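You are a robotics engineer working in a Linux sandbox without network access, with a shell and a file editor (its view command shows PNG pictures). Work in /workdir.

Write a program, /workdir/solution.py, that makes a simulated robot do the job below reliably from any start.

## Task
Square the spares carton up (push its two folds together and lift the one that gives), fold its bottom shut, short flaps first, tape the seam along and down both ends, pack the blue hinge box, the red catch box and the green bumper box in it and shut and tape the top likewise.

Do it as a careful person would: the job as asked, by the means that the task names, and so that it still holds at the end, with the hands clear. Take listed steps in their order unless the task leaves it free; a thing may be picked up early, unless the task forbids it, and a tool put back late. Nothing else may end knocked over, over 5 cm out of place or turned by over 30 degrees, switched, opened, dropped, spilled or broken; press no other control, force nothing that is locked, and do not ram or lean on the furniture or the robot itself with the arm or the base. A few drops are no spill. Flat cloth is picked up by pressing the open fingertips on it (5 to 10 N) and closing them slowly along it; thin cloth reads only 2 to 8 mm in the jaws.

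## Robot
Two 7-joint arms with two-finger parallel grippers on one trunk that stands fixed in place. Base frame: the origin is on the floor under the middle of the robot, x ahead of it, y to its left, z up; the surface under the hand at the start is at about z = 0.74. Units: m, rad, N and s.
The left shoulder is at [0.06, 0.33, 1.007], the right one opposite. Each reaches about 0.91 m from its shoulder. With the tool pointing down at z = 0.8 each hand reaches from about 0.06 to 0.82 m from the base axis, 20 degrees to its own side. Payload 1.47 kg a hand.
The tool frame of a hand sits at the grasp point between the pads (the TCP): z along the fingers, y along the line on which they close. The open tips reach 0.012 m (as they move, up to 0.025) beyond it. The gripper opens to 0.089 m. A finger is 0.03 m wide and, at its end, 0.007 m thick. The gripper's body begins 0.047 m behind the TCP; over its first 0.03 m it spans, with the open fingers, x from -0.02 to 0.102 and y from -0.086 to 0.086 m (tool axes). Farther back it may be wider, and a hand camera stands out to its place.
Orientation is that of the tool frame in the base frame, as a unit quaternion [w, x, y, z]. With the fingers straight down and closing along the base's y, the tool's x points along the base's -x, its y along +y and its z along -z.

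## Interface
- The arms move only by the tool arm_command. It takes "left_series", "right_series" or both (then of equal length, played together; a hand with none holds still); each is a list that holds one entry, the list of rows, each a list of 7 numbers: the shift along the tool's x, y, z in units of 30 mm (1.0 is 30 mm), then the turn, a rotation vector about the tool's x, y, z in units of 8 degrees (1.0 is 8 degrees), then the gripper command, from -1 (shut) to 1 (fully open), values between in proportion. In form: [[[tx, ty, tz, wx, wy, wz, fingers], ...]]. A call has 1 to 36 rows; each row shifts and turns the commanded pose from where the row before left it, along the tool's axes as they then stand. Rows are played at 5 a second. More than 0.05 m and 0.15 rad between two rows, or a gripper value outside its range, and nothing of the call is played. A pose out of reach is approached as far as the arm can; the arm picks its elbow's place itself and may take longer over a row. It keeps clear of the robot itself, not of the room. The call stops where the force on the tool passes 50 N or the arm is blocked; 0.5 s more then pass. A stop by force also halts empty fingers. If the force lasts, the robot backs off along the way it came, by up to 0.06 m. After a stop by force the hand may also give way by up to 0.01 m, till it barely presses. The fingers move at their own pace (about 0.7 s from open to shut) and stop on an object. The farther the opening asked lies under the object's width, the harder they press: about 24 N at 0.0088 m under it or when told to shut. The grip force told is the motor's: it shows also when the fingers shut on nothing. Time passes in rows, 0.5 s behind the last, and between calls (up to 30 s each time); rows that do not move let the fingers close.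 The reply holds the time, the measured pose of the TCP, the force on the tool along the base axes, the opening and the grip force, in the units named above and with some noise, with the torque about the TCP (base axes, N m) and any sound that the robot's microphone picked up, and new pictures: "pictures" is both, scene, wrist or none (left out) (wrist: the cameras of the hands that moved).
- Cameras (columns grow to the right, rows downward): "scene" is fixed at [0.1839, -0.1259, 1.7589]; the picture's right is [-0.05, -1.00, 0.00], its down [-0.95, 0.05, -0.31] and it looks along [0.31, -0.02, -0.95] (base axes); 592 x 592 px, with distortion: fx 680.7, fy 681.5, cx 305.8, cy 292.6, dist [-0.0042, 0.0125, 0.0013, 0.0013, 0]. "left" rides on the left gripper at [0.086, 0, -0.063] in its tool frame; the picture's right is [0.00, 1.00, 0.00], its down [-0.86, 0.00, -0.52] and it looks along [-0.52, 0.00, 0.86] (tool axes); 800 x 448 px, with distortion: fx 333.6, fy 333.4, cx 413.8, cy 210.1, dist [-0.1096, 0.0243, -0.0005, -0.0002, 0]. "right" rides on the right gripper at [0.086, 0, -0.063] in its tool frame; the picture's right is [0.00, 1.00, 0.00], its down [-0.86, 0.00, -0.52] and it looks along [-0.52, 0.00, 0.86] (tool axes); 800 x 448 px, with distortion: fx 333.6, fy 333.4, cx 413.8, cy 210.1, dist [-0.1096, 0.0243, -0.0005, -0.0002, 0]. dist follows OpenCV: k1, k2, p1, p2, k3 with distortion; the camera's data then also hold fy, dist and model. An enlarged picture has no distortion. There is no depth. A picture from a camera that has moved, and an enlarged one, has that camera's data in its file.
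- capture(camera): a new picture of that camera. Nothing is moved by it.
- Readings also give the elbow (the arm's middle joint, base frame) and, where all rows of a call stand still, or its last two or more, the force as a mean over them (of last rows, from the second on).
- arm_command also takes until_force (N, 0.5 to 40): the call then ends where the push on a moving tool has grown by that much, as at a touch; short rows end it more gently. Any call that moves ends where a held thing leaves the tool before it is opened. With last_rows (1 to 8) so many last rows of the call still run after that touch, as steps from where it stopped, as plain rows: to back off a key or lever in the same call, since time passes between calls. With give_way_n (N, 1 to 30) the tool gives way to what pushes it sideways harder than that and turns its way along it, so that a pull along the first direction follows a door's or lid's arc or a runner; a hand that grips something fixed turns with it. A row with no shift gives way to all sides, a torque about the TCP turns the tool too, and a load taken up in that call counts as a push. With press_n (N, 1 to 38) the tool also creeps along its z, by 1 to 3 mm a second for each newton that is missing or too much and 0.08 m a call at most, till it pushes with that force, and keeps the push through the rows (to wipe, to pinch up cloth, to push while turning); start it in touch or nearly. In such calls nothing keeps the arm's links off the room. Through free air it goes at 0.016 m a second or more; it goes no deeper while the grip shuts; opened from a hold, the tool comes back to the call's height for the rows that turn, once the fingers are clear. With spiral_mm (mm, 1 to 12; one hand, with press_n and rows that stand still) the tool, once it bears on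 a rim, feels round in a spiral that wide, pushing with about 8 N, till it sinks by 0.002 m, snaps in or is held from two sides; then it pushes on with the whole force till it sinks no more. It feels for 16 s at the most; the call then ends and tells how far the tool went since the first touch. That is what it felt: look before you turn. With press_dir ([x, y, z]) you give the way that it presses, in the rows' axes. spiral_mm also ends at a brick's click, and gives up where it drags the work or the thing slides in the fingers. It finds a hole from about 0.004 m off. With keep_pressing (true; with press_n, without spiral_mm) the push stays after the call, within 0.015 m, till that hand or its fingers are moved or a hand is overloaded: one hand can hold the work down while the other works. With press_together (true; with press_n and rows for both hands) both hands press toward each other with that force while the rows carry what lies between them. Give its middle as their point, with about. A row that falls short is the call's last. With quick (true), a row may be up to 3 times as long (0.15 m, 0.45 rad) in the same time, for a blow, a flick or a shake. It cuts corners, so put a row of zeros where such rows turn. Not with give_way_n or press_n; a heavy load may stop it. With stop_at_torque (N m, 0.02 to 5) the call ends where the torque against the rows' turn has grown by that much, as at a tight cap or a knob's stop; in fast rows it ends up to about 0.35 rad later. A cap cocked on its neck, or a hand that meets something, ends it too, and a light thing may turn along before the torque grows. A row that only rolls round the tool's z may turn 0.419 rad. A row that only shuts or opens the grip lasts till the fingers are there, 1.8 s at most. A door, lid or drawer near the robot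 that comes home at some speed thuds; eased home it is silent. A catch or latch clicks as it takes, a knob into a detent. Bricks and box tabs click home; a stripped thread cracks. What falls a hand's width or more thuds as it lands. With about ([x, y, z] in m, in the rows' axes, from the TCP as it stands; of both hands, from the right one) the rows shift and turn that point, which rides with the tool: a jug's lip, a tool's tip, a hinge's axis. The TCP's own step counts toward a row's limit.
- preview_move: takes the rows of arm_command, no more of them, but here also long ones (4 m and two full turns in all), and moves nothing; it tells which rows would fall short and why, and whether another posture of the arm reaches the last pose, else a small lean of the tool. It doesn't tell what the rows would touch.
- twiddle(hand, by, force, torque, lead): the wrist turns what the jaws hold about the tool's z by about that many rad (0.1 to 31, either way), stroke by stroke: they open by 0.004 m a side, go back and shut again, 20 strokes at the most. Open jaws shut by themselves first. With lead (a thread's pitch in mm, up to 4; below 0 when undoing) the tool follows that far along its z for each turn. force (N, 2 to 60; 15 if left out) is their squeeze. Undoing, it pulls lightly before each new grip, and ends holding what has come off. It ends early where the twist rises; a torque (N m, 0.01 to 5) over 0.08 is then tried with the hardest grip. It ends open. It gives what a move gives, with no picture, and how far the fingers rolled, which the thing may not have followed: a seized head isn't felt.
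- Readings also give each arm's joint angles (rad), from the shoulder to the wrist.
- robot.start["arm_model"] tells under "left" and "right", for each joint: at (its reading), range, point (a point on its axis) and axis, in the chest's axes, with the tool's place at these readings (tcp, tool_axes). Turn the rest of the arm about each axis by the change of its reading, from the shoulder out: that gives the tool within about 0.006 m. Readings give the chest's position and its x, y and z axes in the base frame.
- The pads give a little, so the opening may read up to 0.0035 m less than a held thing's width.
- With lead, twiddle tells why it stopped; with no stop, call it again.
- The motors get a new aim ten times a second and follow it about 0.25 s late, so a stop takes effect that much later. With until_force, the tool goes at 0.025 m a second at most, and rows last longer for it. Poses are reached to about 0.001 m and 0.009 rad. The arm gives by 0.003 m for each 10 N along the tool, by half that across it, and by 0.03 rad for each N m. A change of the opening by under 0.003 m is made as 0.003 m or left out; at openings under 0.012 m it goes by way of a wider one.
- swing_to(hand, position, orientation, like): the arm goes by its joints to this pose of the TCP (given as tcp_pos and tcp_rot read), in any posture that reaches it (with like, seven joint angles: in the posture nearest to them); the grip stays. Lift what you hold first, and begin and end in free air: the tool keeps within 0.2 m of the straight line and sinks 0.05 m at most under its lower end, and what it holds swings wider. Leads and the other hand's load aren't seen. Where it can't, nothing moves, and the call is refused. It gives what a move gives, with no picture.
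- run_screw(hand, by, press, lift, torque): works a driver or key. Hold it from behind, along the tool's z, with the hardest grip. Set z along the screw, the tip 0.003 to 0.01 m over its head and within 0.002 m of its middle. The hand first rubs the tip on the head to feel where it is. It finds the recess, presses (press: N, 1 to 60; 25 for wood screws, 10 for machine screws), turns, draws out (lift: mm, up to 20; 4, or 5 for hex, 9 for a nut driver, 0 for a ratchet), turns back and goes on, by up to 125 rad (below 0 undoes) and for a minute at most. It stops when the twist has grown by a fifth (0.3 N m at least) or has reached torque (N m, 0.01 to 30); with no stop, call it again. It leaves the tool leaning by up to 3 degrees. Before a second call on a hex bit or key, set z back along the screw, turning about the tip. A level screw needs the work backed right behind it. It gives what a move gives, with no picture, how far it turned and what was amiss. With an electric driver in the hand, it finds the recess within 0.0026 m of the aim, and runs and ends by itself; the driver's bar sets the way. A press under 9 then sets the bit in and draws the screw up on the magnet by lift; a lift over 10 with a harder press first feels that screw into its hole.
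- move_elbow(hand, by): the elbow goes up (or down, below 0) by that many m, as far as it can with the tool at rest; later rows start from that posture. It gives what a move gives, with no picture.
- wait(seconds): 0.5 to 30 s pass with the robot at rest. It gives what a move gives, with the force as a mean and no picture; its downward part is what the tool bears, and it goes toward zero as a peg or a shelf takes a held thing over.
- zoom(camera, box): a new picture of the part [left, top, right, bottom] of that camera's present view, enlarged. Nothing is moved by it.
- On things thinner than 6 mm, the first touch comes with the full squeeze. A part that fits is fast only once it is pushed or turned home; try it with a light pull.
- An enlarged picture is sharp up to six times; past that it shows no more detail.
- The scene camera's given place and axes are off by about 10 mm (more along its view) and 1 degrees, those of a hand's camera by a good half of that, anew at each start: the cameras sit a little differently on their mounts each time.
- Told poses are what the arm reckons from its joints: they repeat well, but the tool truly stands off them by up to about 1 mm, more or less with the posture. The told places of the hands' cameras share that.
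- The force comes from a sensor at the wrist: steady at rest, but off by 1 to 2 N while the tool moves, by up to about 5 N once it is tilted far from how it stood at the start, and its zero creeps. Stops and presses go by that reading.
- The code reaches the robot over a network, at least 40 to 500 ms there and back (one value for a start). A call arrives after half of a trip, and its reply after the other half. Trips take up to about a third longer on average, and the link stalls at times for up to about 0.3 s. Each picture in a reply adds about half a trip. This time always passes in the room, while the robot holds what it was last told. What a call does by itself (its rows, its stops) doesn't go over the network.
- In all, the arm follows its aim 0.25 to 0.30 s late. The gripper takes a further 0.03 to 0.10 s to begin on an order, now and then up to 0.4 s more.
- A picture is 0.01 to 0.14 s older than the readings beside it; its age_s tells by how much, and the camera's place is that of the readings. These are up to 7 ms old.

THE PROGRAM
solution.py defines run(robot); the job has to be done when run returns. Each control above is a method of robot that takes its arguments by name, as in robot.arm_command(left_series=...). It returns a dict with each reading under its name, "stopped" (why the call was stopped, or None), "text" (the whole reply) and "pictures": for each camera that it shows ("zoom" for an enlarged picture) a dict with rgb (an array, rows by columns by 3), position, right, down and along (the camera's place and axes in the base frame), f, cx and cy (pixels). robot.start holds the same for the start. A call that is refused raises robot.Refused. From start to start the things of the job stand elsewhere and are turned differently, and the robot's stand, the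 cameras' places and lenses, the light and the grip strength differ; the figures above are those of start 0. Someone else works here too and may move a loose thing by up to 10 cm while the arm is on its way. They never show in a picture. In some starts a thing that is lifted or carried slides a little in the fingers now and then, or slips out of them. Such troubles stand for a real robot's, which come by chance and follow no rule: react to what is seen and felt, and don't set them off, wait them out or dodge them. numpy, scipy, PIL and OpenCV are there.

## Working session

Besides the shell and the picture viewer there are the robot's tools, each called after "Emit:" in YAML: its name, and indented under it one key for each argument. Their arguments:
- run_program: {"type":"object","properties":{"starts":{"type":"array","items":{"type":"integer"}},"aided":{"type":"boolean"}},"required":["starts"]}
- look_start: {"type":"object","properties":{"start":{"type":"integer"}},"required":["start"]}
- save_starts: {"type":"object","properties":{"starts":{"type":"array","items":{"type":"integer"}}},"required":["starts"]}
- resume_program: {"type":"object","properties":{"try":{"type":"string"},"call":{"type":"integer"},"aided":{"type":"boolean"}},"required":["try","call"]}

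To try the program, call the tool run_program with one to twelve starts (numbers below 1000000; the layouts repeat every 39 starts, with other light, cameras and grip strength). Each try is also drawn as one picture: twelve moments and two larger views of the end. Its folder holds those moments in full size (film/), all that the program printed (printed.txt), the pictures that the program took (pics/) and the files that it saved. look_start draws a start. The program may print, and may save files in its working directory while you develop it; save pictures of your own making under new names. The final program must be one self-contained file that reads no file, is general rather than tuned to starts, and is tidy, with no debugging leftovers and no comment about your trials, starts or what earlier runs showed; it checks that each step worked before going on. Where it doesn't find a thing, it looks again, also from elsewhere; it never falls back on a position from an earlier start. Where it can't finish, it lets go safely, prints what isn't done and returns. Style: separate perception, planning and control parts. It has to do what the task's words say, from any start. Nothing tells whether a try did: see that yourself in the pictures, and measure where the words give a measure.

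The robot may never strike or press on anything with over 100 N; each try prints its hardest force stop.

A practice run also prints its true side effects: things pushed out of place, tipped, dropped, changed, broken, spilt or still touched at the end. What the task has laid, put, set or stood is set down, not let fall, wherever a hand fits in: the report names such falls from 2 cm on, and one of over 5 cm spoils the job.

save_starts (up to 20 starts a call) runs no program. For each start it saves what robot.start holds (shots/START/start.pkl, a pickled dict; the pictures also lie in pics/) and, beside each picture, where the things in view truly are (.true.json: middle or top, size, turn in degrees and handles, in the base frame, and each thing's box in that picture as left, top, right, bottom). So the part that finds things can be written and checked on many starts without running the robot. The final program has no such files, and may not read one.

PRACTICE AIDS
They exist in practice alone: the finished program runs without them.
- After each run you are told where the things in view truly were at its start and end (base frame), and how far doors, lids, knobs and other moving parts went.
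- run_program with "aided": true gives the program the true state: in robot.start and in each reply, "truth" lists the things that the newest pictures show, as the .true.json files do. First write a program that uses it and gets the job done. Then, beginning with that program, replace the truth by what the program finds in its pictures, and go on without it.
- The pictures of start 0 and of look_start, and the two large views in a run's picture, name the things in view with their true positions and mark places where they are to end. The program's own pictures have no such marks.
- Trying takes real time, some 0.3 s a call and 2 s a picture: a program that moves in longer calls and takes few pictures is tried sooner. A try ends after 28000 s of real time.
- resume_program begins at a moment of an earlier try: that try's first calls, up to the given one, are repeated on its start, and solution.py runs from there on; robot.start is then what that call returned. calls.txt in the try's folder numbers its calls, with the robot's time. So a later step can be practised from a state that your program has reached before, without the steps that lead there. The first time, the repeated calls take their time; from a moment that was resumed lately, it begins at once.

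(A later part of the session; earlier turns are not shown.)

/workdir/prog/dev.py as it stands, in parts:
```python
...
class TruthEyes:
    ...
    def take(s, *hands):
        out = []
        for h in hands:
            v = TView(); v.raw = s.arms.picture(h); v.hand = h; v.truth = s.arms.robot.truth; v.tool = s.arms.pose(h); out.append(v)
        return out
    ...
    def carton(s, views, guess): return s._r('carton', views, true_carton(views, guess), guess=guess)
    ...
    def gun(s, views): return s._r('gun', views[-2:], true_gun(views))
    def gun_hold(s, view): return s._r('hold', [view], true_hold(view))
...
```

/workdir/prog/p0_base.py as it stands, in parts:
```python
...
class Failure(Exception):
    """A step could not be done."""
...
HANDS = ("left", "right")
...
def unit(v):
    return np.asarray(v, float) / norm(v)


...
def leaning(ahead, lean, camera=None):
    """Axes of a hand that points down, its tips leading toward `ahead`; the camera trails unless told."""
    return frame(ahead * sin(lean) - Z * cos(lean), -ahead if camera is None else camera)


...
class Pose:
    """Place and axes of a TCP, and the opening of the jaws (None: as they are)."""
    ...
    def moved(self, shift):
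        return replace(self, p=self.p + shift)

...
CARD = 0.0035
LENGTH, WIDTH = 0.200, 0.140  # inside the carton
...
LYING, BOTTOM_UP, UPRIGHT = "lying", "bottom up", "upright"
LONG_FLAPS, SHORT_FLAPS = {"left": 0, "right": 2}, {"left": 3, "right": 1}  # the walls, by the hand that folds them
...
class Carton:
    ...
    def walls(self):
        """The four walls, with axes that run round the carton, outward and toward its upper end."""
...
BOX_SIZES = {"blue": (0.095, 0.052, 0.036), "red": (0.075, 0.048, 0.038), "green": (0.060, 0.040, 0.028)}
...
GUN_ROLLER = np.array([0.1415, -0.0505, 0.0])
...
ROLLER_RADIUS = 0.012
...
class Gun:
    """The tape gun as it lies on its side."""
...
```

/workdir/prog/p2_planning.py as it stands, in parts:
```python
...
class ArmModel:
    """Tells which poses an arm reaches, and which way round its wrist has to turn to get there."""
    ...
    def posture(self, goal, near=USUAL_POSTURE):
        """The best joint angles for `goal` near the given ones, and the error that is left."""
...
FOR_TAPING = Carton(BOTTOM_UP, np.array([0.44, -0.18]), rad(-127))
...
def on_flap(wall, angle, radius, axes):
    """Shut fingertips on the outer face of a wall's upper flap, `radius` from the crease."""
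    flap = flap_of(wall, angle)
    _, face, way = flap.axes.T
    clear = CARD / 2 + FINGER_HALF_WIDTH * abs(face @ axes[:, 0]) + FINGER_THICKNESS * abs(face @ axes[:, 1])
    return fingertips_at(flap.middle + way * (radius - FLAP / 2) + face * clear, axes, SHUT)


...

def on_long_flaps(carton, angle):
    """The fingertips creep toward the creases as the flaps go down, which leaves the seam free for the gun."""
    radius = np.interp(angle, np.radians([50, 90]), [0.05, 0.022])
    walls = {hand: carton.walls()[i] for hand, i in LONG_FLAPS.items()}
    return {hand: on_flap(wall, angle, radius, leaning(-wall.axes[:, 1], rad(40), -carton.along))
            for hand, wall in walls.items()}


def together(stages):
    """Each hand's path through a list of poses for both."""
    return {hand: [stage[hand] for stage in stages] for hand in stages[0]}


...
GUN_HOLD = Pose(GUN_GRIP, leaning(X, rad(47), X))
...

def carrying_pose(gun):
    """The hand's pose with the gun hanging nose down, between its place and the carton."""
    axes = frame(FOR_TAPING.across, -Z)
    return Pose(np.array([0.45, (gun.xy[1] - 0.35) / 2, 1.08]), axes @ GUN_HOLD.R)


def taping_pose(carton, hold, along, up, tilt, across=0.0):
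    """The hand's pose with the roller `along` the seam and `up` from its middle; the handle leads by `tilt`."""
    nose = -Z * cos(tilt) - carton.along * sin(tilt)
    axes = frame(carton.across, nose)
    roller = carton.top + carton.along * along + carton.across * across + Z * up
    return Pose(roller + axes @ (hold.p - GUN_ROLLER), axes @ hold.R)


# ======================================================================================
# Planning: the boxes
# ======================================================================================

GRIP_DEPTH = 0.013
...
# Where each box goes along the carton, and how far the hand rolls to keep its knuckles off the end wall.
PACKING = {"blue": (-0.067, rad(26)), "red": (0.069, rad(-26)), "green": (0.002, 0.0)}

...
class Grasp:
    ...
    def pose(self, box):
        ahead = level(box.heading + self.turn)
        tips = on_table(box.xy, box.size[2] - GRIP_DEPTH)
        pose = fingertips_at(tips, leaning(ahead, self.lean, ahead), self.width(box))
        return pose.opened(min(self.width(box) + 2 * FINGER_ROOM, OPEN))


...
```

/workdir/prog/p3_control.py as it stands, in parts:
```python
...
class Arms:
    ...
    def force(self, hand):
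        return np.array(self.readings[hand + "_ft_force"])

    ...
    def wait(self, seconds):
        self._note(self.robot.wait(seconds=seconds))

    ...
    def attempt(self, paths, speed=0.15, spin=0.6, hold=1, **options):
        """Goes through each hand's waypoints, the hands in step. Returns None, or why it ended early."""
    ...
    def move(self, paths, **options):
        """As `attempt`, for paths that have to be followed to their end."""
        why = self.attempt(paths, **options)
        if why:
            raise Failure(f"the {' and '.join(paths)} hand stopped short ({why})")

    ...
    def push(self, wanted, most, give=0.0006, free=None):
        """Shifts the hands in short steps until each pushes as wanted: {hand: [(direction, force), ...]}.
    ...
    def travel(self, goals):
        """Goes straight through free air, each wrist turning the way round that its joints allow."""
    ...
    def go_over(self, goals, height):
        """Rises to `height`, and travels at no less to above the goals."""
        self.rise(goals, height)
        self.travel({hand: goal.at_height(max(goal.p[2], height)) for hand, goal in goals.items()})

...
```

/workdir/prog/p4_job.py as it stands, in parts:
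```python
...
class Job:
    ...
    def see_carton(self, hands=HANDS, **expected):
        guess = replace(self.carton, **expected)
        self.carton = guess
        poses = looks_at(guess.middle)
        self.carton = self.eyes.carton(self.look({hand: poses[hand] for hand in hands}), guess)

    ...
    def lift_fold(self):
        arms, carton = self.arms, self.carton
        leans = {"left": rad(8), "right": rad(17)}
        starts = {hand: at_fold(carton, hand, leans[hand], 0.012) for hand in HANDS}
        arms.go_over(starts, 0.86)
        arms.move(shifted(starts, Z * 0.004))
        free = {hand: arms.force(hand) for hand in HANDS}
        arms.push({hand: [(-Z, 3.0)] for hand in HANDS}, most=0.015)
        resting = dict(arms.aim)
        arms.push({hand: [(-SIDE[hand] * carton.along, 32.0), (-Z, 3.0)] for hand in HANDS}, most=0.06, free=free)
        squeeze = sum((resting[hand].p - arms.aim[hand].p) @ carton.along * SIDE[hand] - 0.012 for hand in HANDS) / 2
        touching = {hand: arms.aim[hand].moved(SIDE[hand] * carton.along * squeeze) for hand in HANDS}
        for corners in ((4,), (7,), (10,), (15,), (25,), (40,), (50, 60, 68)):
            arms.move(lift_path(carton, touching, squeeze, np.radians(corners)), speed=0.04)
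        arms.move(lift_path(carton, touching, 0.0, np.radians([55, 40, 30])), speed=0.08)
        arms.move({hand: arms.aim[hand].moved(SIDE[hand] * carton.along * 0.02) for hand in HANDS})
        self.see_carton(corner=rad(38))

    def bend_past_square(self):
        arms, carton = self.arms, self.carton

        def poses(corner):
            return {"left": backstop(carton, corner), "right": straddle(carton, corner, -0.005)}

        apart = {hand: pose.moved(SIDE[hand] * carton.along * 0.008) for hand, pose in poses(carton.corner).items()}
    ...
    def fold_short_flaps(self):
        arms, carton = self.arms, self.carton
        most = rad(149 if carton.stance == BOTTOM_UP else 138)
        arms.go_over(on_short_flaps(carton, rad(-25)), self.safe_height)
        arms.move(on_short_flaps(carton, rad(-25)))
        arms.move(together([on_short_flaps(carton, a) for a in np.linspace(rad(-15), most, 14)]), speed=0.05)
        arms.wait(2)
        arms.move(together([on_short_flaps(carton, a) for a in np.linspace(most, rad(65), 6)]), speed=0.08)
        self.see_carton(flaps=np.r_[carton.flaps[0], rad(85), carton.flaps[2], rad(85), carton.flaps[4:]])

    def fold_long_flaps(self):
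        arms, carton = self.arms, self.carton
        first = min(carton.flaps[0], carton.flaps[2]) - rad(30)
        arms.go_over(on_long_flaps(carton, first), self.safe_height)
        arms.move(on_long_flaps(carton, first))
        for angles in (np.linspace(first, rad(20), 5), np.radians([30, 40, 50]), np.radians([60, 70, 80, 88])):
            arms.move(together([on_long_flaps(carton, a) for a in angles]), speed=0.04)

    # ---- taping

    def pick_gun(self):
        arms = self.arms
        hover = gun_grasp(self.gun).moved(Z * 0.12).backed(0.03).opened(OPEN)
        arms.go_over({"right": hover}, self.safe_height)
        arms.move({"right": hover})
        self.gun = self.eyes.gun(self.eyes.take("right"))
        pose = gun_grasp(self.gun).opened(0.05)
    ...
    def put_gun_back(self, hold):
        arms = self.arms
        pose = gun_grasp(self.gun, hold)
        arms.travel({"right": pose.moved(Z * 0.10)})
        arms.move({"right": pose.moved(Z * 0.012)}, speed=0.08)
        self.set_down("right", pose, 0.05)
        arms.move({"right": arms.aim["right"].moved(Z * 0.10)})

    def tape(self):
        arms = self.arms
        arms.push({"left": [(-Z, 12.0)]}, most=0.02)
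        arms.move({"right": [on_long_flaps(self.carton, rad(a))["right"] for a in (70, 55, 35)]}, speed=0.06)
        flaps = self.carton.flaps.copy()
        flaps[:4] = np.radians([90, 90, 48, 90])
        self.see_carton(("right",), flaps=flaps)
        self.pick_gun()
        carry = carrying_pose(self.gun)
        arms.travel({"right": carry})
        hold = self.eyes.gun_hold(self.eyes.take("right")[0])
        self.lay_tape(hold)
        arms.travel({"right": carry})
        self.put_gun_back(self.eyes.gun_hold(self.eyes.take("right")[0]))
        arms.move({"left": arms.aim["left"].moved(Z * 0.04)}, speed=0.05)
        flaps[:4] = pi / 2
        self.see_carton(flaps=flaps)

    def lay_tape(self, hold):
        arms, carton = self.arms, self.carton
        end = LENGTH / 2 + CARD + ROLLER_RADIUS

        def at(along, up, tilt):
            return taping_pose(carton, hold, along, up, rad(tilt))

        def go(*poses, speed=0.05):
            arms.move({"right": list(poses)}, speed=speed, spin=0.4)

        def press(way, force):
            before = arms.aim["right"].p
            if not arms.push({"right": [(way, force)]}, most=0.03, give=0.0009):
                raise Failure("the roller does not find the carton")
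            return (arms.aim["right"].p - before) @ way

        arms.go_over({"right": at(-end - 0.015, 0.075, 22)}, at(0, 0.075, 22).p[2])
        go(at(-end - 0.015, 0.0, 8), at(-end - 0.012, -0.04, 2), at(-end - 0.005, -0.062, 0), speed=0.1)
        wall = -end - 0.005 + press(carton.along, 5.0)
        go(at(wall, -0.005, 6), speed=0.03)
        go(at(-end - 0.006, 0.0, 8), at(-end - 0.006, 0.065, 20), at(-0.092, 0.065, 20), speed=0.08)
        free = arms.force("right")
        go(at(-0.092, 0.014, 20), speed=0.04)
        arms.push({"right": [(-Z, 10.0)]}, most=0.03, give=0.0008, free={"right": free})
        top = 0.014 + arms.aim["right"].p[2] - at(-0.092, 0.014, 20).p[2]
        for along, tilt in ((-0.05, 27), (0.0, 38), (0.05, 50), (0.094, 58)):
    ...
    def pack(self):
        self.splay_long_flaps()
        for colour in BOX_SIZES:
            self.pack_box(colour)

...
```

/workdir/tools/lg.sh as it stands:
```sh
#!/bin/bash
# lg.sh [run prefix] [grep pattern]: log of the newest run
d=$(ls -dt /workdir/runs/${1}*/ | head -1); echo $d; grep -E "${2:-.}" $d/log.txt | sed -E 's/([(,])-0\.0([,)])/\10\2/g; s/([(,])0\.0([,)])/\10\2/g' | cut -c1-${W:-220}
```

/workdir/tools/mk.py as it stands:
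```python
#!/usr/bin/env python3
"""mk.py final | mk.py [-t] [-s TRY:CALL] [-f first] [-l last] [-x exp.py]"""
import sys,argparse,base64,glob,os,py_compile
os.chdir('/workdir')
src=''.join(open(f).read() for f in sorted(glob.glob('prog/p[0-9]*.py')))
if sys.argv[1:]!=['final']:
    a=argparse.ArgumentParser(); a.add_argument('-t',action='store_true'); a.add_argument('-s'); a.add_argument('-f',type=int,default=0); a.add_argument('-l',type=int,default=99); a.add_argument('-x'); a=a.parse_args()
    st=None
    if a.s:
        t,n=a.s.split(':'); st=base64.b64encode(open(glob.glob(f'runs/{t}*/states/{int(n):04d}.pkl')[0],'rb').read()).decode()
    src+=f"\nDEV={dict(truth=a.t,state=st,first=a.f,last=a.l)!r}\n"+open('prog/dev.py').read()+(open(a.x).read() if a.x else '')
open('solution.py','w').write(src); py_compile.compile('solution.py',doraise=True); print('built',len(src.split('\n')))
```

```bash
cd /workdir
python3 - <<'EOF'
import re
p='prog/p4_job.py'; s=open(p).read()
s=s.replace('''        most = rad(149 if carton.stance == BOTTOM_UP else 138)
''','''        most = rad(149)
''').replace('''        arms.wait(2)
        arms.move(together([on_short''','''        arms.wait(15)
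        arms.move(together([on_short''')
open(p,'w').write(s)
p='prog/p2_planning.py'; s=open(p).read()
s=s.replace('''PACKING = {"blue": (-0.067, rad(26)), "red": (0.069, rad(-26)), "green": (0.002, 0.0)}''','''PACKING = {"blue": (-0.067, rad(26)), "green": (0.071, rad(-26)), "red": (0.005, 0.0)}''')
open(p,'w').write(s)
p='prog/p4_job.py'; s=open(p).read()
s=s.replace("        for colour in BOX_SIZES:\n            self.pack_box","        for colour in PACKING:\n            self.pack_box")
open(p,'w').write(s)
EOF
tools/mk.py -t -s 040:134 -f 3 -l 7
```

```text
built 1287
```

Emit:
resume_program:
  try: "040_start1"
  call: 134
  aided: true

```text
start 1: the program ran to its end; ended at 309 s after 36 calls; force stops 0; side effects: spares carton front bottom is still touched; spares tape gun is still touched; picture: runs/042_start1/film.png
truly, at the start (base frame, m): spares carton middle [0.59, -0.112, 0.742], turned -78.0 degrees; blue hinge box middle [0.642, 0.242, 0.758], turned -125.0 degrees; spares carton inside top [0.546, -0.121, 0.813], turned -78.0 degrees; red catch box middle [0.759, 0.272, 0.759], turned 149.0 degrees; green bumper box middle [0.694, 0.061, 0.754], turned 129.0 degrees; spares carton back bottom flap middle [0.534, -0.267, 0.751], turned to 0.0 degrees (shut 90.0, open 0.0); spares carton front bottom flap middle [0.505, -0.13, 0.742], turned to 0.0 degrees (shut 90.0, open 0.0); spares carton left bottom flap middle [0.503, -0.099, 0.748], turned to 0.0 degrees (shut 90.0, open 0.0); spares carton back wall middle [0.618, -0.249, 0.751], turned to 178.0 degrees (shut 90.0, open 0.0); spares carton left wall middle [0.584, -0.083, 0.748], turned to 2.0 degrees (shut 90.0, open 0.0); spares carton left top flap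 middle [0.664, -0.066, 0.748], turned to 0.0 degrees (shut 90.0, open 0.0); spares carton back top flap middle [0.703, -0.231, 0.751], turned to 0.0 degrees (shut 90.0, open 0.0); spares carton front top flap middle [0.674, -0.094, 0.742], turned to 0.0 degrees (shut 90.0, open 0.0)
truly, at the end (base frame, m): spares carton middle [0.392, -0.138, 0.861], turned -127.0 degrees; blue hinge box middle [0.646, 0.311, 0.758], turned -170.0 degrees; spares carton inside top [0.449, -0.18, 0.906], turned -127.0 degrees; red catch box middle [0.759, 0.272, 0.759], turned 149.0 degrees; green bumper box middle [0.526, 0.31, 0.754], turned -170.0 degrees; spares carton front bottom flap middle [0.42, -0.159, 0.913], turned to 88.3 degrees (shut 90.0, open 0.0); red tape gun middle [0.457, -0.428, 1.121], turned 143.0 degrees; spares carton left bottom flap middle [0.488, -0.128, 0.908], turned to 89.6 degrees (shut 90.0, open 0.0); spares carton right bottom flap middle [0.41, -0.234, 0.907], turned to 91.5 degrees (shut 90.0, open 0.0); spares carton back bottom flap middle [0.486, -0.21, 0.937], turned to 44.2 degrees (shut 90.0, open 0.0); spares carton left wall middle [0.51, -0.1, 0.861], turned to 89.3 degrees (shut 90.0, open 0.0); spares carton right wall middle [0.388, -0.263, 0.861], turned to 89.3 degrees (shut 90.0, open 0.0); spares carton back wall middle [0.506, -0.225, 0.861], turned to 90.7 degrees (shut 90.0, open 0.0); spares carton front top flap middle [0.39, -0.136, 0.775], turned to -4.4 degrees (shut 90.0, open 0.0); spares carton left top flap middle [0.51, -0.1, 0.779], turned to 0.0 degrees (shut 90.0, open 0.0); spares carton right top flap middle [0.388, -0.263, 0.779], turned to -0.0 degrees (shut 90.0, open 0.0)
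truly, parts that move: spares carton back bottom flap turns from 90 (shut) to 0 (open) degrees: 0 at the start, 0 to 77.4 on the way, 44.2 at the end; spares carton front bottom flap turns from 90 (shut) to 0 (open) degrees: 0 at the start, 0 to 88.3 on the way, 88.3 at the end; spares carton left bottom flap turns from 90 (shut) to 0 (open) degrees: 0 at the start, 0 to 143.4 on the way, 89.6 at the end; spares carton back wall turns from 90 (shut) to 0 (open) degrees: 178 at the start, 90 to 178 on the way, 90.7 at the end; spares carton left wall turns from 90 (shut) to 0 (open) degrees: 2 at the start, 2 to 90 on the way, 89.3 at the end; spares carton left top flap turns from 90 (shut) to 0 (open) degrees: 0 at the start, 0 to 0 on the way, 0 at the end; spares carton back top flap turns from 90 (shut) to 0 (open) degrees: 0 at the start, 0 to 7.9 on the way, 5.6 at the end; spares carton front top flap turns from 90 (shut) to 0 (open) degrees: 0 at the start, -6.8 to 0.8 on the way, -4.4 at the end
FAILED Failure('the right hand stopped short (reach)')
```

```bash
cd /workdir; tools/lg.sh
```

```text
/workdir/runs/042_start1/
==== step 3 folding the bottom's short flaps @134
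-- fold_short_flaps @134
[135] 228s x12 |l F(-0.2,0.2,-0.5) |r F(-0.2,0,-0.3) e(1,1,-2)
[136] 230s x4 |l F(0.1,-0.2,-0.7) |r F(0.2,0.3,-0.3)
[137] 236s x24 |l F(1.3,0,2.4) e(3,1,2) |r F(-1.8,0.2,2.4) e(-1,-1,2)
[138] 251s wait
[139] 253s x7 |l F(-0.2,0.3,-0.7) |r F(0.1,-0.3,0) e(-1,-1,0)
[140] 254s x3 |l F(-0.3,0.2,-0.5) |r F(0.2,-0.3,0.1)
[141] 258s x12 |l F(-0.7,0.4,-0.3) |r F(0.5,0,-0.2)
  >> carton bottom up (0.4440,-0.1755) h-126.8 a89.4 (0,92,0,87,0,-0,0,0)
==== step 4 folding the bottom's long flaps @143
-- fold_long_flaps @143
[144] 263s x17 |l F(-0.1,0,-0.2) |r F(1.7,-0.7,-0.8)
[145] 264s x4 |l F(-0.4,0.4,-0.4) |r F(1.7,-0.7,-0.8)
[146] 267s x10 |l F(-0.6,-6.5,-0.1) e(1,-3,-1) |r F(2.1,6.6,-1.5) e(1,3,1)
[147] 269s x7 |l F(0.1,-6.3,2.3) e(2,-2,1) |r F(2.4,6.0,1.3) e(1,4,2)
[148] 271s x7 |l F(-0.3,-2.0,9.2) e(2,1,8) r(1.0,-0.1,-0.4) |r F(2.8,-1.5,8.3) e(-2,-1,4)
==== step 5 taping the bottom @148
-- tape @148
[149] 272s x3 |l F(-1.3,-2.3,15.1) e(2,2,12) r(1.5,-0.2,-0.4) |r F(2.4,-0.6,7.7)
[150] 273s x2 |l F(-0.8,-1.9,17.2) e(2,2,15) r(1.7,-0.3,-0.4) |r F(2.7,-0.4,7.3)
[151] 274s x2 |l F(-1.3,-1.4,18.3) e(2,3,16) r(1.9,-0.3,-0.4) |r F(2.4,-0.4,7.1)
[152] 276s x2 |l F(-0.2,0.2,18.3) e(2,3,16) r(1.9,-0.3,-0.4) |r F(2.5,-1.4,7.2)
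[153] 277s x2 |l F(-0.2,0.7,18.0) e(2,4,16) r(1.9,-0.4,-0.4) |r F(2.4,-1.6,7.3)
[154] 278s x2 |l F(0.2,2.2,17.0) e(2,4,15) r(1.8,-0.4,-0.3) |r F(1.9,-3.2,6.9)
[155] 279s x2 |l F(-1.6,0.1,20.8) e(2,4,17) r(1.9,-0.4,-0.3) |r F(2.1,-2.3,6.8)
[156] 281s x7 |l F(-1.1,-2.0,21.2) |r F(1.8,-0.9,-0.8)
[157] 282s x2 |l F(-1.3,-2.0,21.3) |r F(2.2,-0.6,-1.8)
[158] 286s x17 |l F(-1.0,-1.3,21.1) |r F(0.6,-0.2,-0.1)
  >> carton bottom up (0.4490,-0.1815) h-126.8 a89.4 (88,92,44,90,-5,-0,6,0)
-- pick_gun @159
[160] 290s x14 |l F(-1.2,-1.3,20.9) |r F(-1.4,0.3,0.2)
[161] 292s x6 |l F(-1.0,-1.6,20.9) |r F(-1.3,0.2,0.3)
  >> gun gun (0.7440,-0.5380) h-11.0
[163] 294s x5 |l F(-1.1,-1.5,21.0) |r F(-1.2,0.5,0.3) e(-1,0,0)
[164] 296s x11 |l F(-1.1,-1.3,20.8) |r F(-1.4,0.5,0.7) e(-1,0,0)
[165] 298s x3 |l F(-0.9,-0.9,21.0) |r F(0.1,-0.3,3.4) e(-1,1,1) g22.0
[166] 301s x8 |l F(-1.1,-1.6,21.0) |r F(-1.3,0.4,-3.8) e(-1,1,-1) g22.0
[167] 308s x28 |l F(-0.9,-2.3,21.8) |r F(2.4,-0.9,-3.5) g22.0
  >> hold pose (-0.0596,-0.0184,0.0030) z(0.772,0.000,-0.636)
-- lay_tape pose (-0.0596,-0.0184,0.0030) z(0.772,0.000,-0.636) @168
[169] 309s x3 |l F(-1.0,-1.9,21.1) |r F(1.6,-0.6,-4.6) e(1,-0,-8) g22.0 !! right hand out of reach, : row 3 (row 3: the arm is stretched; short by 0.008 m and 0.0 rad)
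FAILED Failure('the right hand stopped short (reach)') in run>tape>lay_tape>go_over>rise>move
   snap frbf=88 lebf=90 ribf=92 babf=44 lew=89 riw=89 baw=91 frtf=-4 letf=0 ritf=-0 batf=6
end @170 cpu 2
```

```bash
cd /workdir; cat > tools/P.py <<'EOF'
import glob,pickle,numpy as np,json
exec(''.join(open(f).read() for f in sorted(glob.glob('/workdir/prog/p[0-9]*.py'))))
def start(n): return pickle.load(open(f'/workdir/shots/{n}/start.pkl','rb'))
def models(n):
    s=start(n); return {h:ArmModel(s,h) for h in HANDS}
def margin(m,pose,near=None):
    "largest outward shift that is still reached, joint leeway, joints"
    best=-99
    for lw in (0.08,0.06,0.04,0.03,0.02,0.01,0,-0.01,-0.02,-0.04):
        w=pose.p-pose.R[:,2]*0.25
        j,e=m.posture(pose.moved(unit(w-m.shoulder)*lw),*([] if near is None else [near]))
        if e<1e-3: best=lw; break
    j,e=m.posture(pose,*([] if near is None else [near]))
    return best,round(min((j-m.low).min(),(m.high-j).min()),2),np.round(j,2)
EOF
cat > /tmp/a.py <<'EOF'
exec(open('/workdir/tools/P.py').read())
for n in range(0,39,4):
    s=start(n); print(n,s['chest position'],np.round(s['chest axes'][0],3),np.round(s['chest axes'][2],3))
m=models(1)['right']
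hold=Pose(np.array([-0.0596,-0.0184,0.003]),leaning(X,rad(50),X))
c=FOR_TAPING; end=LENGTH/2+CARD+ROLLER_RADIUS
for a in [(-end-.015,.075,22),(-end-.015,.03,22),(-end-.015,0,8),(-end-.005,-.062,0),(-end-.006,.065,20),(-.092,.065,20),(-.092,.014,20),(0,.014,38),(.094,.014,58),(end+.01,.012,58),(end,-.058,58),(end+.02,-.04,30),(end+.045,-.02,30),(end+.045,.05,20),(end+.045,.05,50),(0,.075,22),(0,.075,45)]:
    p=taping_pose(c,hold,a[0],a[1],rad(a[2])); print(np.round(a,3),np.round(p.p,3),*margin(m,p))
p=carrying_pose(Gun(np.array([.744,-.538]),0)); print(p.p,*margin(m,p))
EOF
python3 /tmp/a.py; sed -n 1,60p exp/e8.py 2>/dev/null | head -70; ls exp
```

```text
0 [0.0001, -0.0, 1.0069] [ 1. -0.  0.] [0. 0. 1.]
4 [0.0001, 0.0001, 1.0069] [ 1. -0.  0.] [0. 0. 1.]
8 [0.0001, 0.0002, 1.0072] [ 1. -0.  0.] [0. 0. 1.]
12 [-0.0001, 0.0001, 1.0071] [ 1. -0.  0.] [0. 0. 1.]
16 [-0.0, -0.0, 1.007] [ 1. -0.  0.] [0. 0. 1.]
20 [0.0, 0.0001, 1.0072] [ 1. -0.  0.] [0. 0. 1.]
24 [-0.0001, -0.0003, 1.0069] [ 1. -0.  0.] [0. 0. 1.]
28 [0.0001, -0.0002, 1.007] [1. 0. 0.] [0. 0. 1.]
32 [0.0001, 0.0, 1.007] [ 1. -0.  0.] [0. 0. 1.]
36 [-0.0, 0.0, 1.0069] [ 1. -0.  0.] [0. 0. 1.]
[-0.13   0.075 22.   ] [ 0.494 -0.114  1.187] 0.06 1.23 [0.02 0.2  0.09 1.33 0.73 1.88 0.75]
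[-0.13  0.03 22.  ] [ 0.494 -0.114  1.142] 0.08 1.33 [0.02 0.17 0.1  1.49 0.71 1.78 0.67]
[-0.13  0.    8.  ] [ 0.523 -0.075  1.117] 0.04 1.16 [0.19 0.46 0.03 1.11 0.62 1.91 0.93]
[-0.121 -0.062  0.   ] [ 0.534 -0.06   1.053] 0.03 1.11 [0.24 0.6  0.03 1.06 0.55 1.9  0.99]
[-0.122  0.065 20.   ] [ 0.492 -0.116  1.179] 0.06 1.22 [0.03 0.21 0.09 1.33 0.71 1.89 0.76]
[-0.092  0.065 20.   ] [ 0.475 -0.139  1.179] 0.08 1.2 [0.   0.13 0.06 1.42 0.7  1.91 0.71]
[-9.2e-02  1.4e-02  2.0e+01] [ 0.475 -0.139  1.128] 0.08 1.31 [0.   0.11 0.07 1.59 0.68 1.79 0.62]
[0.0e+00 1.4e-02 3.8e+01] [ 0.383 -0.26   1.106] 0.08 1.08 [-0.09 -0.25 -0.22  2.08  0.71  1.84  0.11]
[9.4e-02 1.4e-02 5.8e+01] [ 0.293 -0.379  1.062] 0.08 0.9 [-0.16 -0.26 -0.64  2.25  0.57  2.01 -0.47]
[1.26e-01 1.20e-02 5.80e+01] [ 0.274 -0.405  1.06 ] 0.08 0.94 [-0.16 -0.23 -0.72  2.22  0.5   2.06 -0.53]
[ 0.116 -0.058 58.   ] [ 0.28  -0.397  0.99 ] 0.08 0.82 [-0.12 -0.13 -0.75  2.34  0.5   1.9  -0.67]
[ 0.136 -0.04  30.   ] [ 0.317 -0.348  1.064] 0.08 0.99 [-0.22 -0.3  -0.29  2.17  0.45  1.92 -0.01]
[ 1.6e-01 -2.0e-02  3.0e+01] [ 0.302 -0.368  1.084] 0.08 1.04 [-0.23 -0.31 -0.34  2.12  0.41  1.99 -0.03]
[ 0.16  0.05 20.  ] [ 0.323 -0.341  1.164] 0.08 0.94 [-0.15 -0.26 -0.27  1.83  0.44  2.16  0.27]
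[ 0.16  0.05 50.  ] [ 0.266 -0.417  1.118] 0.08 0.92 [-0.23 -0.28 -0.63  2.06  0.47  2.18 -0.35]
[ 0.     0.075 22.   ] [ 0.415 -0.218  1.187] 0.08 1.09 [-0.04 -0.07 -0.09  1.63  0.67  2.02  0.54]
[ 0.     0.075 45.   ] [ 0.37  -0.277  1.154] 0.08 1.13 [-0.11 -0.29 -0.29  2.03  0.76  1.95  0.07]
[ 0.45  -0.444  1.08 ] 0.04 0.88 [-0.41  0.4   0.01  1.24  0.2   2.23  0.31]
def go(b):
    c=np.array([.4302,-.192,.9137]); d=rot(Z,rad(-131.5))@X; en=np.cross(Z,d); b.B=np.c_[d,en,Z]
    H=inhand(b)
    T=lambda s,z,phi,w=0:gun_at(H,c+d*s+Z*z+en*w,gun_axes(d,rad(phi)))
    def st(t):
        b.st(t,['right'])
        if b.last['right_finger_gap']<.01: raise SystemExit
    b.go(right=[T(-.075,.025,0),T(-.075,.007,0)],v=.05,hold=2); st('on')
    p,R=b.meas('left'); b.go(left=[(p+Z*.02,None,1),(p+Z*.03-en*.15,None,1),(p+Z*.06-en*.15+Y*.15+X*.05,None,1)],v=.15)
    for s,phi in ((-.055,5),(-.035,10),(-.015,20),(.005,30),(.025,40),(.045,50),(.065,60),(.085,65)):
        b.go(right=T(s,.006,phi),v=.04,w=.3,hold=2); st(s)
    inhand(b)
    m=-en*math.cos(rad(60))-d*math.sin(rad(60)); R=lean(-m,rad(20))
    L=lambda z,g=.088:(c-d*.05+Z*(z+.005)-R[:,2]*tipd(g),R,gcmd(g))
    travel(b,left=L(.06)); b.go(left=[L(.01),L(-.014)],v=.05,hold=2); b.st(); snap(b,c,.18)
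    for a in (0,30,60,90):
        b.go(right=T(.098+.010*math.sin(rad(a)),-.003+.011*math.cos(rad(a)),70),v=.03,hold=3); st(a)
    for z in (-.015,-.03,-.045,-.06):
        b.go(right=T(.107,z,70),v=.03,hold=3); st(z)
    for phi in (60,50,45,40,35):
        b.go(right=T(.116,-.06,phi),v=.03,w=.2,hold=3); st(phi)
c1.py
cart.py
e1.py
e10.py
e11.py
e2.py
e3.py
e4.py
e5.py
e6.py
e7.py
e8.py
e9.py
gun.py
x1.py
```

```bash
cd /workdir; python3 - <<'EOF'
p='prog/p2_planning.py'; s=open(p).read()
a=s.index('def on_long_flaps'); b=s.index('def together')
s=s[:a]+'''def on_long_flap(carton, hand, angle, radius):
    wall = carton.walls()[LONG_FLAPS[hand]]
    return on_flap(wall, angle, radius, leaning(-wall.axes[:, 1], rad(40), -carton.along))


def on_long_flaps(carton, angle):
    """The fingertips creep toward the creases as the flaps go down, which leaves the seam free for the gun."""
    radius = np.interp(angle, np.radians([50, 90]), [0.05, 0.022])
    return {hand: on_long_flap(carton, hand, angle, radius) for hand in HANDS}


'''+s[b:]
a=s.index('def carrying_pose'); b=s.index('def taping_pose')
s=s[:a]+s[b:]
s=s.replace('''    return Pose(roller + axes @ (hold.p - GUN_ROLLER), axes @ hold.R)
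''','''    return Pose(roller + axes @ (hold.p - GUN_ROLLER), axes @ hold.R)


def carrying_pose(carton):
    """The hand's pose with the gun hanging nose down between its place and the carton, and higher than that."""
    return taping_pose(carton, GUN_HOLD, 0.20, 0.07, rad(20), 0.09)
''')
open(p,'w').write(s)
p='prog/p4_job.py'; s=open(p).read()
a=s.index('        for angles in (np.linspace(first, rad(20), 5)'); b=s.index('    # ---- taping')
s=s[:a]+'''        free = {hand: arms.force(hand) for hand in HANDS}
        if arms.attempt(together([on_long_flaps(carton, a) for a in np.linspace(first, rad(55), 10)]),
                        speed=0.025, hold=0, until_force=13.0):
            raise Failure("the long flaps jam")
        arms.move(together([on_long_flaps(carton, a) for a in np.radians([60, 70, 80, 90])]), speed=0.04)
        arms.push({"left": [(-Z, 14.0)]}, most=0.02, free=free)

        def far(*angles):
            return {"right": [on_long_flap(carton, "right", rad(angle), 0.05) for angle in angles]}

        arms.move({"right": [on_long_flap(carton, "right", rad(20), 0.025)] + far(25)["right"]}, speed=0.06)
        arms.move(far(40, 55, 70, 85, 95), speed=0.05)
        arms.wait(8)
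        arms.move(far(80, 60, 40), speed=0.08)
        arms.push({"left": [(-Z, 20.0), (carton.across, 0.0)]}, most=0.02, free=free)
        self.see_carton(("right",), flaps=np.r_[np.radians([90, 90, 55, 90]), carton.flaps[4:]])

'''+s[b:]
a=s.index('    def tape(self)'); b=s.index('    def lay_tape')
s=s[:a]+'''    def tape(self):
        arms = self.arms
        self.pick_gun()
        carry = carrying_pose(self.carton)
        arms.travel({"right": carry})
        hold = self.eyes.gun_hold(self.eyes.take("right")[0])
        self.lay_tape(hold)
        arms.travel({"right": carry})
        self.put_gun_back(self.eyes.gun_hold(self.eyes.take("right")[0]))
        arms.move({"left": arms.aim["left"].moved(Z * 0.04)}, speed=0.05)
        self.see_carton(flaps=np.r_[np.full(4, pi / 2), self.carton.flaps[4:]])

'''+s[b:]
s=s.replace('''        arms.go_over({"right": at(-end - 0.015, 0.075, 22)}, at(0, 0.075, 22).p[2])
''','''        go(at(-end - 0.015, 0.07, 20), speed=0.15)
''')
open(p,'w').write(s)
EOF
cat > /tmp/a.py <<'EOF'
exec(open('/workdir/tools/P.py').read())
m=models(1)['right']
for c in (FOR_TAPING,replace(FOR_TAPING,stance=UPRIGHT)):
    p=carrying_pose(c); print(p.p,*margin(m,p))
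EOF
python3 /tmp/a.py; tools/mk.py -t -s 042:143 -f 4 -l 7
```

```text
[ 0.3717914  -0.4250484   1.18267635] 0.08 0.73 [-0.48  0.11 -0.12  1.38  0.44  2.38  0.11]
[ 0.3717914  -0.4250484   1.11342635] 0.08 0.92 [-0.45  0.06 -0.13  1.63  0.38  2.18  0.02]
built 1297
```

Emit:
resume_program:
  try: "042_start1"
  call: 143
  aided: true

```text
start 1: the program ran to its end; ended at 335 s after 36 calls; force stops 0; side effects: spares tape gun is still touched; picture: runs/043_start1/film.png
truly, at the start (base frame, m): spares carton middle [0.59, -0.112, 0.742], turned -78.0 degrees; blue hinge box middle [0.642, 0.242, 0.758], turned -125.0 degrees; spares carton inside top [0.546, -0.121, 0.813], turned -78.0 degrees; red catch box middle [0.759, 0.272, 0.759], turned 149.0 degrees; green bumper box middle [0.694, 0.061, 0.754], turned 129.0 degrees; spares carton back bottom flap middle [0.534, -0.267, 0.751], turned to 0.0 degrees (shut 90.0, open 0.0); spares carton front bottom flap middle [0.505, -0.13, 0.742], turned to 0.0 degrees (shut 90.0, open 0.0); spares carton left bottom flap middle [0.503, -0.099, 0.748], turned to 0.0 degrees (shut 90.0, open 0.0); spares carton back wall middle [0.618, -0.249, 0.751], turned to 178.0 degrees (shut 90.0, open 0.0); spares carton left wall middle [0.584, -0.083, 0.748], turned to 2.0 degrees (shut 90.0, open 0.0); spares carton left top flap middle [0.664, -0.066, 0.748], turned to 0.0 degrees (shut 90.0, open 0.0); spares carton back top flap middle [0.703, -0.231, 0.751], turned to 0.0 degrees (shut 90.0, open 0.0); spares carton front top flap middle [0.674, -0.094, 0.742], turned to 0.0 degrees (shut 90.0, open 0.0)
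truly, at the end (base frame, m): spares carton middle [0.387, -0.169, 0.861], turned -125.0 degrees; blue hinge box middle [0.646, 0.311, 0.758], turned -170.0 degrees; spares carton inside top [0.446, -0.21, 0.906], turned -125.0 degrees; red catch box middle [0.759, 0.272, 0.759], turned 149.0 degrees; green bumper box middle [0.526, 0.31, 0.754], turned -170.0 degrees; spares carton front bottom flap middle [0.399, -0.178, 0.944], turned to 25.6 degrees (shut 90.0, open 0.0); red tape gun middle [0.543, -0.078, 0.994], turned -104.0 degrees; spares carton left bottom flap middle [0.482, -0.157, 0.91], turned to 86.4 degrees (shut 90.0, open 0.0); spares carton left wall middle [0.503, -0.128, 0.861], turned to 88.6 degrees (shut 90.0, open 0.0); spares carton right bottom flap middle [0.407, -0.266, 0.907], turned to 91.3 degrees (shut 90.0, open 0.0); spares carton front top flap middle [0.386, -0.169, 0.775], turned to -1.2 degrees (shut 90.0, open 0.0); spares carton back bottom flap middle [0.48, -0.238, 0.934], turned to 51.9 degrees (shut 90.0, open 0.0); spares carton right wall middle [0.387, -0.295, 0.861], turned to 88.6 degrees (shut 90.0, open 0.0); spares carton left top flap middle [0.503, -0.128, 0.779], turned to 0.0 degrees (shut 90.0, open 0.0); spares carton back wall middle [0.503, -0.254, 0.861], turned to 91.4 degrees (shut 90.0, open 0.0); spares carton right top flap middle [0.386, -0.295, 0.779], turned to -0.0 degrees (shut 90.0, open 0.0)
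truly, parts that move: spares carton back bottom flap turns from 90 (shut) to 0 (open) degrees: 0 at the start, 0 to 89.3 on the way, 51.9 at the end; spares carton front bottom flap turns from 90 (shut) to 0 (open) degrees: 0 at the start, 0 to 48.8 on the way, 25.6 at the end; spares carton left bottom flap turns from 90 (shut) to 0 (open) degrees: 0 at the start, 0 to 143.4 on the way, 86.4 at the end; spares carton back wall turns from 90 (shut) to 0 (open) degrees: 178 at the start, 90 to 178 on the way, 91.4 at the end; spares carton left wall turns from 90 (shut) to 0 (open) degrees: 2 at the start, 2 to 90 on the way, 88.6 at the end; spares carton left top flap turns from 90 (shut) to 0 (open) degrees: 0 at the start, 0 to 0 on the way, 0 at the end; spares carton back top flap turns from 90 (shut) to 0 (open) degrees: 0 at the start, 0 to 9.4 on the way, 0.7 at the end; spares carton front top flap turns from 90 (shut) to 0 (open) degrees: 0 at the start, -7.9 to 0.3 on the way, -1.2 at the end
FAILED Failure('the roller does not find the carton')
```

```bash
cd /workdir; tools/lg.sh
```

```text
/workdir/runs/043_start1/
==== step 4 folding the bottom's long flaps @143
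-- fold_long_flaps @143
[144] 264s x20 |l F(-0.2,0.4,-0.3) |r F(1.7,-0.3,-0.9)
[145] 265s x4 |l F(-0.7,0.3,-0.1) |r F(1.8,-0.4,-0.5)
[146] 269s x19 |l F(-0.5,-3.1,5.5) e(1,-2,4) |r F(4.7,2.2,5.7) e(1,2,4)
[147] 271s x6 |l F(-0.4,-1.8,9.4) e(1,1,8) r(0.8,0.1,-0.2) |r F(2.3,-1.1,9.2) e(-1,-0,5)
[148] 272s x2 |l F(-1.0,-2.6,12.4) e(1,1,10) r(1.1,-0.1,-0.2) |r F(1.9,-0.7,8.5)
[149] 274s x7 |l F(-0.6,-2.7,10.9) |r F(1.8,-0.4,-0.7)
[150] 277s x10 |l F(-1.0,-5.0,11.2) |r F(2.3,2.0,3.2) e(-0,1,3)
[151] 286s wait |l F(-0.9,-4.6,11.3) |r F(2.3,1.7,2.9)
[152] 287s x5 |l F(-0.8,-3.3,10.8) |r F(2.0,-0.9,-0.8)
[153] 288s x2 |l F(-1.2,-2.9,14.6) e(2,1,12) r(1.2,0,-0.2)
[154] 289s x2 |l F(-1.2,-3.4,16.0) e(2,1,13) r(1.4,0.1,-0.2)
[155] 291s x2 |l F(-0.6,-0.7,0.4)
[156] 292s x3 |l F(-0.4,0.4,-0.2)
[157] 293s x3 |l F(-0.9,-1.0,6.2) e(0,-1,5)
[158] 294s x2 |r F(1.7,-0.2,-1.4)
[159] 298s x17 |r F(0.6,-0.1,-0.2)
  >> carton bottom up (0.4605,-0.1892) h-126.4 a89.3 (26,92,52,87,-1,-0,1,0)
==== step 5 taping the bottom @160
-- tape @160
-- pick_gun @160
[161] 302s x14 |r F(-1.4,0.2,0.3) e(1,-0,1)
[162] 304s x6 |r F(-1.4,0.4,0.5)
  >> gun gun (0.7440,-0.5380) h-11.0
[164] 306s x5 |r F(-1.0,0.5,0.6)
[165] 309s x11 |r F(-1.5,0.4,0.5)
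[166] 310s x3 |r F(-1.2,0.9,0.8) g22.0
[167] 314s x8 |r F(-1.2,0.4,-3.8) e(-1,-0,-1) g22.0
[168] 321s x28 |r F(1.9,-0.4,-5.0) g22.0
  >> hold pose (-0.0600,-0.0180,0.0021) z(0.764,0.000,-0.645)
-- lay_tape pose (-0.0600,-0.0180,0.0021) z(0.764,0.000,-0.645) @169
[170] 324s x13 |r F(1.5,-0.5,-5.0) g22.0
[171] 327s x10 |r F(1.5,-0.8,-5.0) g22.0
[172] 328s x2 |r F(1.4,-0.7,-5.2) g22.0
[173] 329s x2 |r F(1.6,-0.6,-4.8) g22.0
[174] 330s x2 |r F(1.7,-0.4,-4.9) g22.0
[175] 331s x2 |r F(1.4,-0.7,-5.0) g22.0
[176] 332s x2 |r F(1.3,-0.7,-5.3) g22.0
[177] 333s x2 |r F(1.6,-0.6,-5.1) g22.0
[178] 334s x2 |r F(1.4,-0.4,-5.1) g22.0
FAILED Failure('the roller does not find the carton') in run>tape>lay_tape>press
   snap frbf=26 lebf=86 lew=89 ribf=91 frtf=-1 babf=52 riw=89 letf=0 baw=91 ritf=-0
end @179 cpu 1
```

```bash
cd /workdir
python3 - <<'EOF'
p='prog/p2_planning.py'; s=open(p).read()
a=s.index('def on_long_flap('); b=s.index('def together')
s=s[:a]+'''def on_long_flaps(carton, angle, radius=0.05):
    walls = {hand: carton.walls()[i] for hand, i in LONG_FLAPS.items()}
    return {hand: on_flap(wall, angle, radius, leaning(-wall.axes[:, 1], rad(40), -carton.along))
            for hand, wall in walls.items()}


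'''+s[b:]
open(p,'w').write(s)
p='prog/p4_job.py'; s=open(p).read()
a=s.index('        if arms.attempt(together([on_long_flaps'); b=s.index('        self.see_carton(("right",), flaps=np.r_[np.radians([90, 90, 55')
s=s[:a]+'''
        def arc(start, end, radius=0.05):
            angles = np.linspace(start, end, 2 + int(abs(end - start) / rad(12)))
            return together([on_long_flaps(carton, angle, radius) for angle in angles])

        if arms.attempt(arc(first, rad(60)), speed=0.025, hold=0, until_force=13.0):
            raise Failure("the long flaps jam")
        arms.move(arc(rad(60), rad(93)), speed=0.04)
        arms.push({"right": [(-Z, 12.0)]}, most=0.02, free=free)
        arms.move({"left": arc(rad(90), rad(35))["left"] + arc(rad(25), rad(90), 0.026)["left"]}, speed=0.06)
        arms.push({"left": [(-Z, 16.0)]}, most=0.03, free=free)
        arms.move({"right": arc(rad(90), rad(40))["right"]}, speed=0.08)
        arms.push({"left": [(-Z, 20.0), (carton.across, 0.0)]}, most=0.02, free=free)
'''+s[b:]
open(p,'w').write(s)
EOF
tools/mk.py -t -s 042:143 -f 4 -l 7
```

```text
built 1291
```

Emit:
resume_program:
  try: "042_start1"
  call: 143
  aided: true

```text
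start 1: the program ran to its end; ended at 477 s after 108 calls; force stops 0; side effects: none; picture: runs/044_start1/film.png
truly, at the start (base frame, m): spares carton middle [0.59, -0.112, 0.742], turned -78.0 degrees; blue hinge box middle [0.642, 0.242, 0.758], turned -125.0 degrees; spares carton inside top [0.546, -0.121, 0.813], turned -78.0 degrees; red catch box middle [0.759, 0.272, 0.759], turned 149.0 degrees; green bumper box middle [0.694, 0.061, 0.754], turned 129.0 degrees; spares carton back bottom flap middle [0.534, -0.267, 0.751], turned to 0.0 degrees (shut 90.0, open 0.0); spares carton front bottom flap middle [0.505, -0.13, 0.742], turned to 0.0 degrees (shut 90.0, open 0.0); spares carton left bottom flap middle [0.503, -0.099, 0.748], turned to 0.0 degrees (shut 90.0, open 0.0); spares carton back wall middle [0.618, -0.249, 0.751], turned to 178.0 degrees (shut 90.0, open 0.0); spares carton left wall middle [0.584, -0.083, 0.748], turned to 2.0 degrees (shut 90.0, open 0.0); spares carton left top flap middle [0.664, -0.066, 0.748], turned to 0.0 degrees (shut 90.0, open 0.0); spares carton back top flap middle [0.703, -0.231, 0.751], turned to 0.0 degrees (shut 90.0, open 0.0); spares carton front top flap middle [0.674, -0.094, 0.742], turned to 0.0 degrees (shut 90.0, open 0.0)
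truly, at the end (base frame, m): spares carton middle [0.5, -0.221, 0.792], turned -129.0 degrees; blue hinge box middle [0.646, 0.311, 0.758], turned -170.0 degrees; spares carton inside top [0.444, -0.175, 0.748], turned -129.0 degrees; red catch box middle [0.759, 0.272, 0.759], turned 149.0 degrees; spares carton left top flap middle [0.506, -0.099, 0.875], turned to 0.0 degrees (shut 90.0, open 0.0); spares carton front top flap middle [0.499, -0.22, 0.879], turned to 0.7 degrees (shut 90.0, open 0.0); spares carton back top flap middle [0.385, -0.136, 0.879], turned to 0.9 degrees (shut 90.0, open 0.0); spares carton right top flap middle [0.378, -0.257, 0.875], turned to -0.0 degrees (shut 90.0, open 0.0); spares carton left wall middle [0.506, -0.099, 0.793], turned to 87.4 degrees (shut 90.0, open 0.0); spares carton back wall middle [0.384, -0.135, 0.793], turned to 92.6 degrees (shut 90.0, open 0.0); spares carton right wall middle [0.378, -0.257, 0.793], turned to 87.4 degrees (shut 90.0, open 0.0); spares carton left bottom flap middle [0.484, -0.127, 0.746], turned to 89.9 degrees (shut 90.0, open 0.0); spares carton front bottom flap middle [0.472, -0.198, 0.742], turned to 90.2 degrees (shut 90.0, open 0.0); spares carton right bottom flap middle [0.399, -0.228, 0.746], turned to 89.9 degrees (shut 90.0, open 0.0); spares carton back bottom flap middle [0.412, -0.158, 0.742], turned to 89.8 degrees (shut 90.0, open 0.0); red tape gun middle [0.744, -0.537, 0.769], turned -11.0 degrees
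truly, parts that move: spares carton back bottom flap turns from 90 (shut) to 0 (open) degrees: 0 at the start, 0 to 90.4 on the way, 89.8 at the end; spares carton front bottom flap turns from 90 (shut) to 0 (open) degrees: 0 at the start, 0 to 90.4 on the way, 90.2 at the end; spares carton left bottom flap turns from 90 (shut) to 0 (open) degrees: 0 at the start, 0 to 90 on the way, 89.9 at the end; spares carton back wall turns from 90 (shut) to 0 (open) degrees: 178 at the start, 90.5 to 178 on the way, 92.6 at the end; spares carton left wall turns from 90 (shut) to 0 (open) degrees: 2 at the start, 2 to 89.5 on the way, 87.4 at the end; spares carton left top flap turns from 90 (shut) to 0 (open) degrees: 0 at the start, 0 to 0 on the way, 0 at the end; spares carton back top flap turns from 90 (shut) to 0 (open) degrees: 0 at the start, 0 to 3.6 on the way, 0.9 at the end; spares carton front top flap turns from 90 (shut) to 0 (open) degrees: 0 at the start, -2.5 to 0.7 on the way, 0.7 at the end
```

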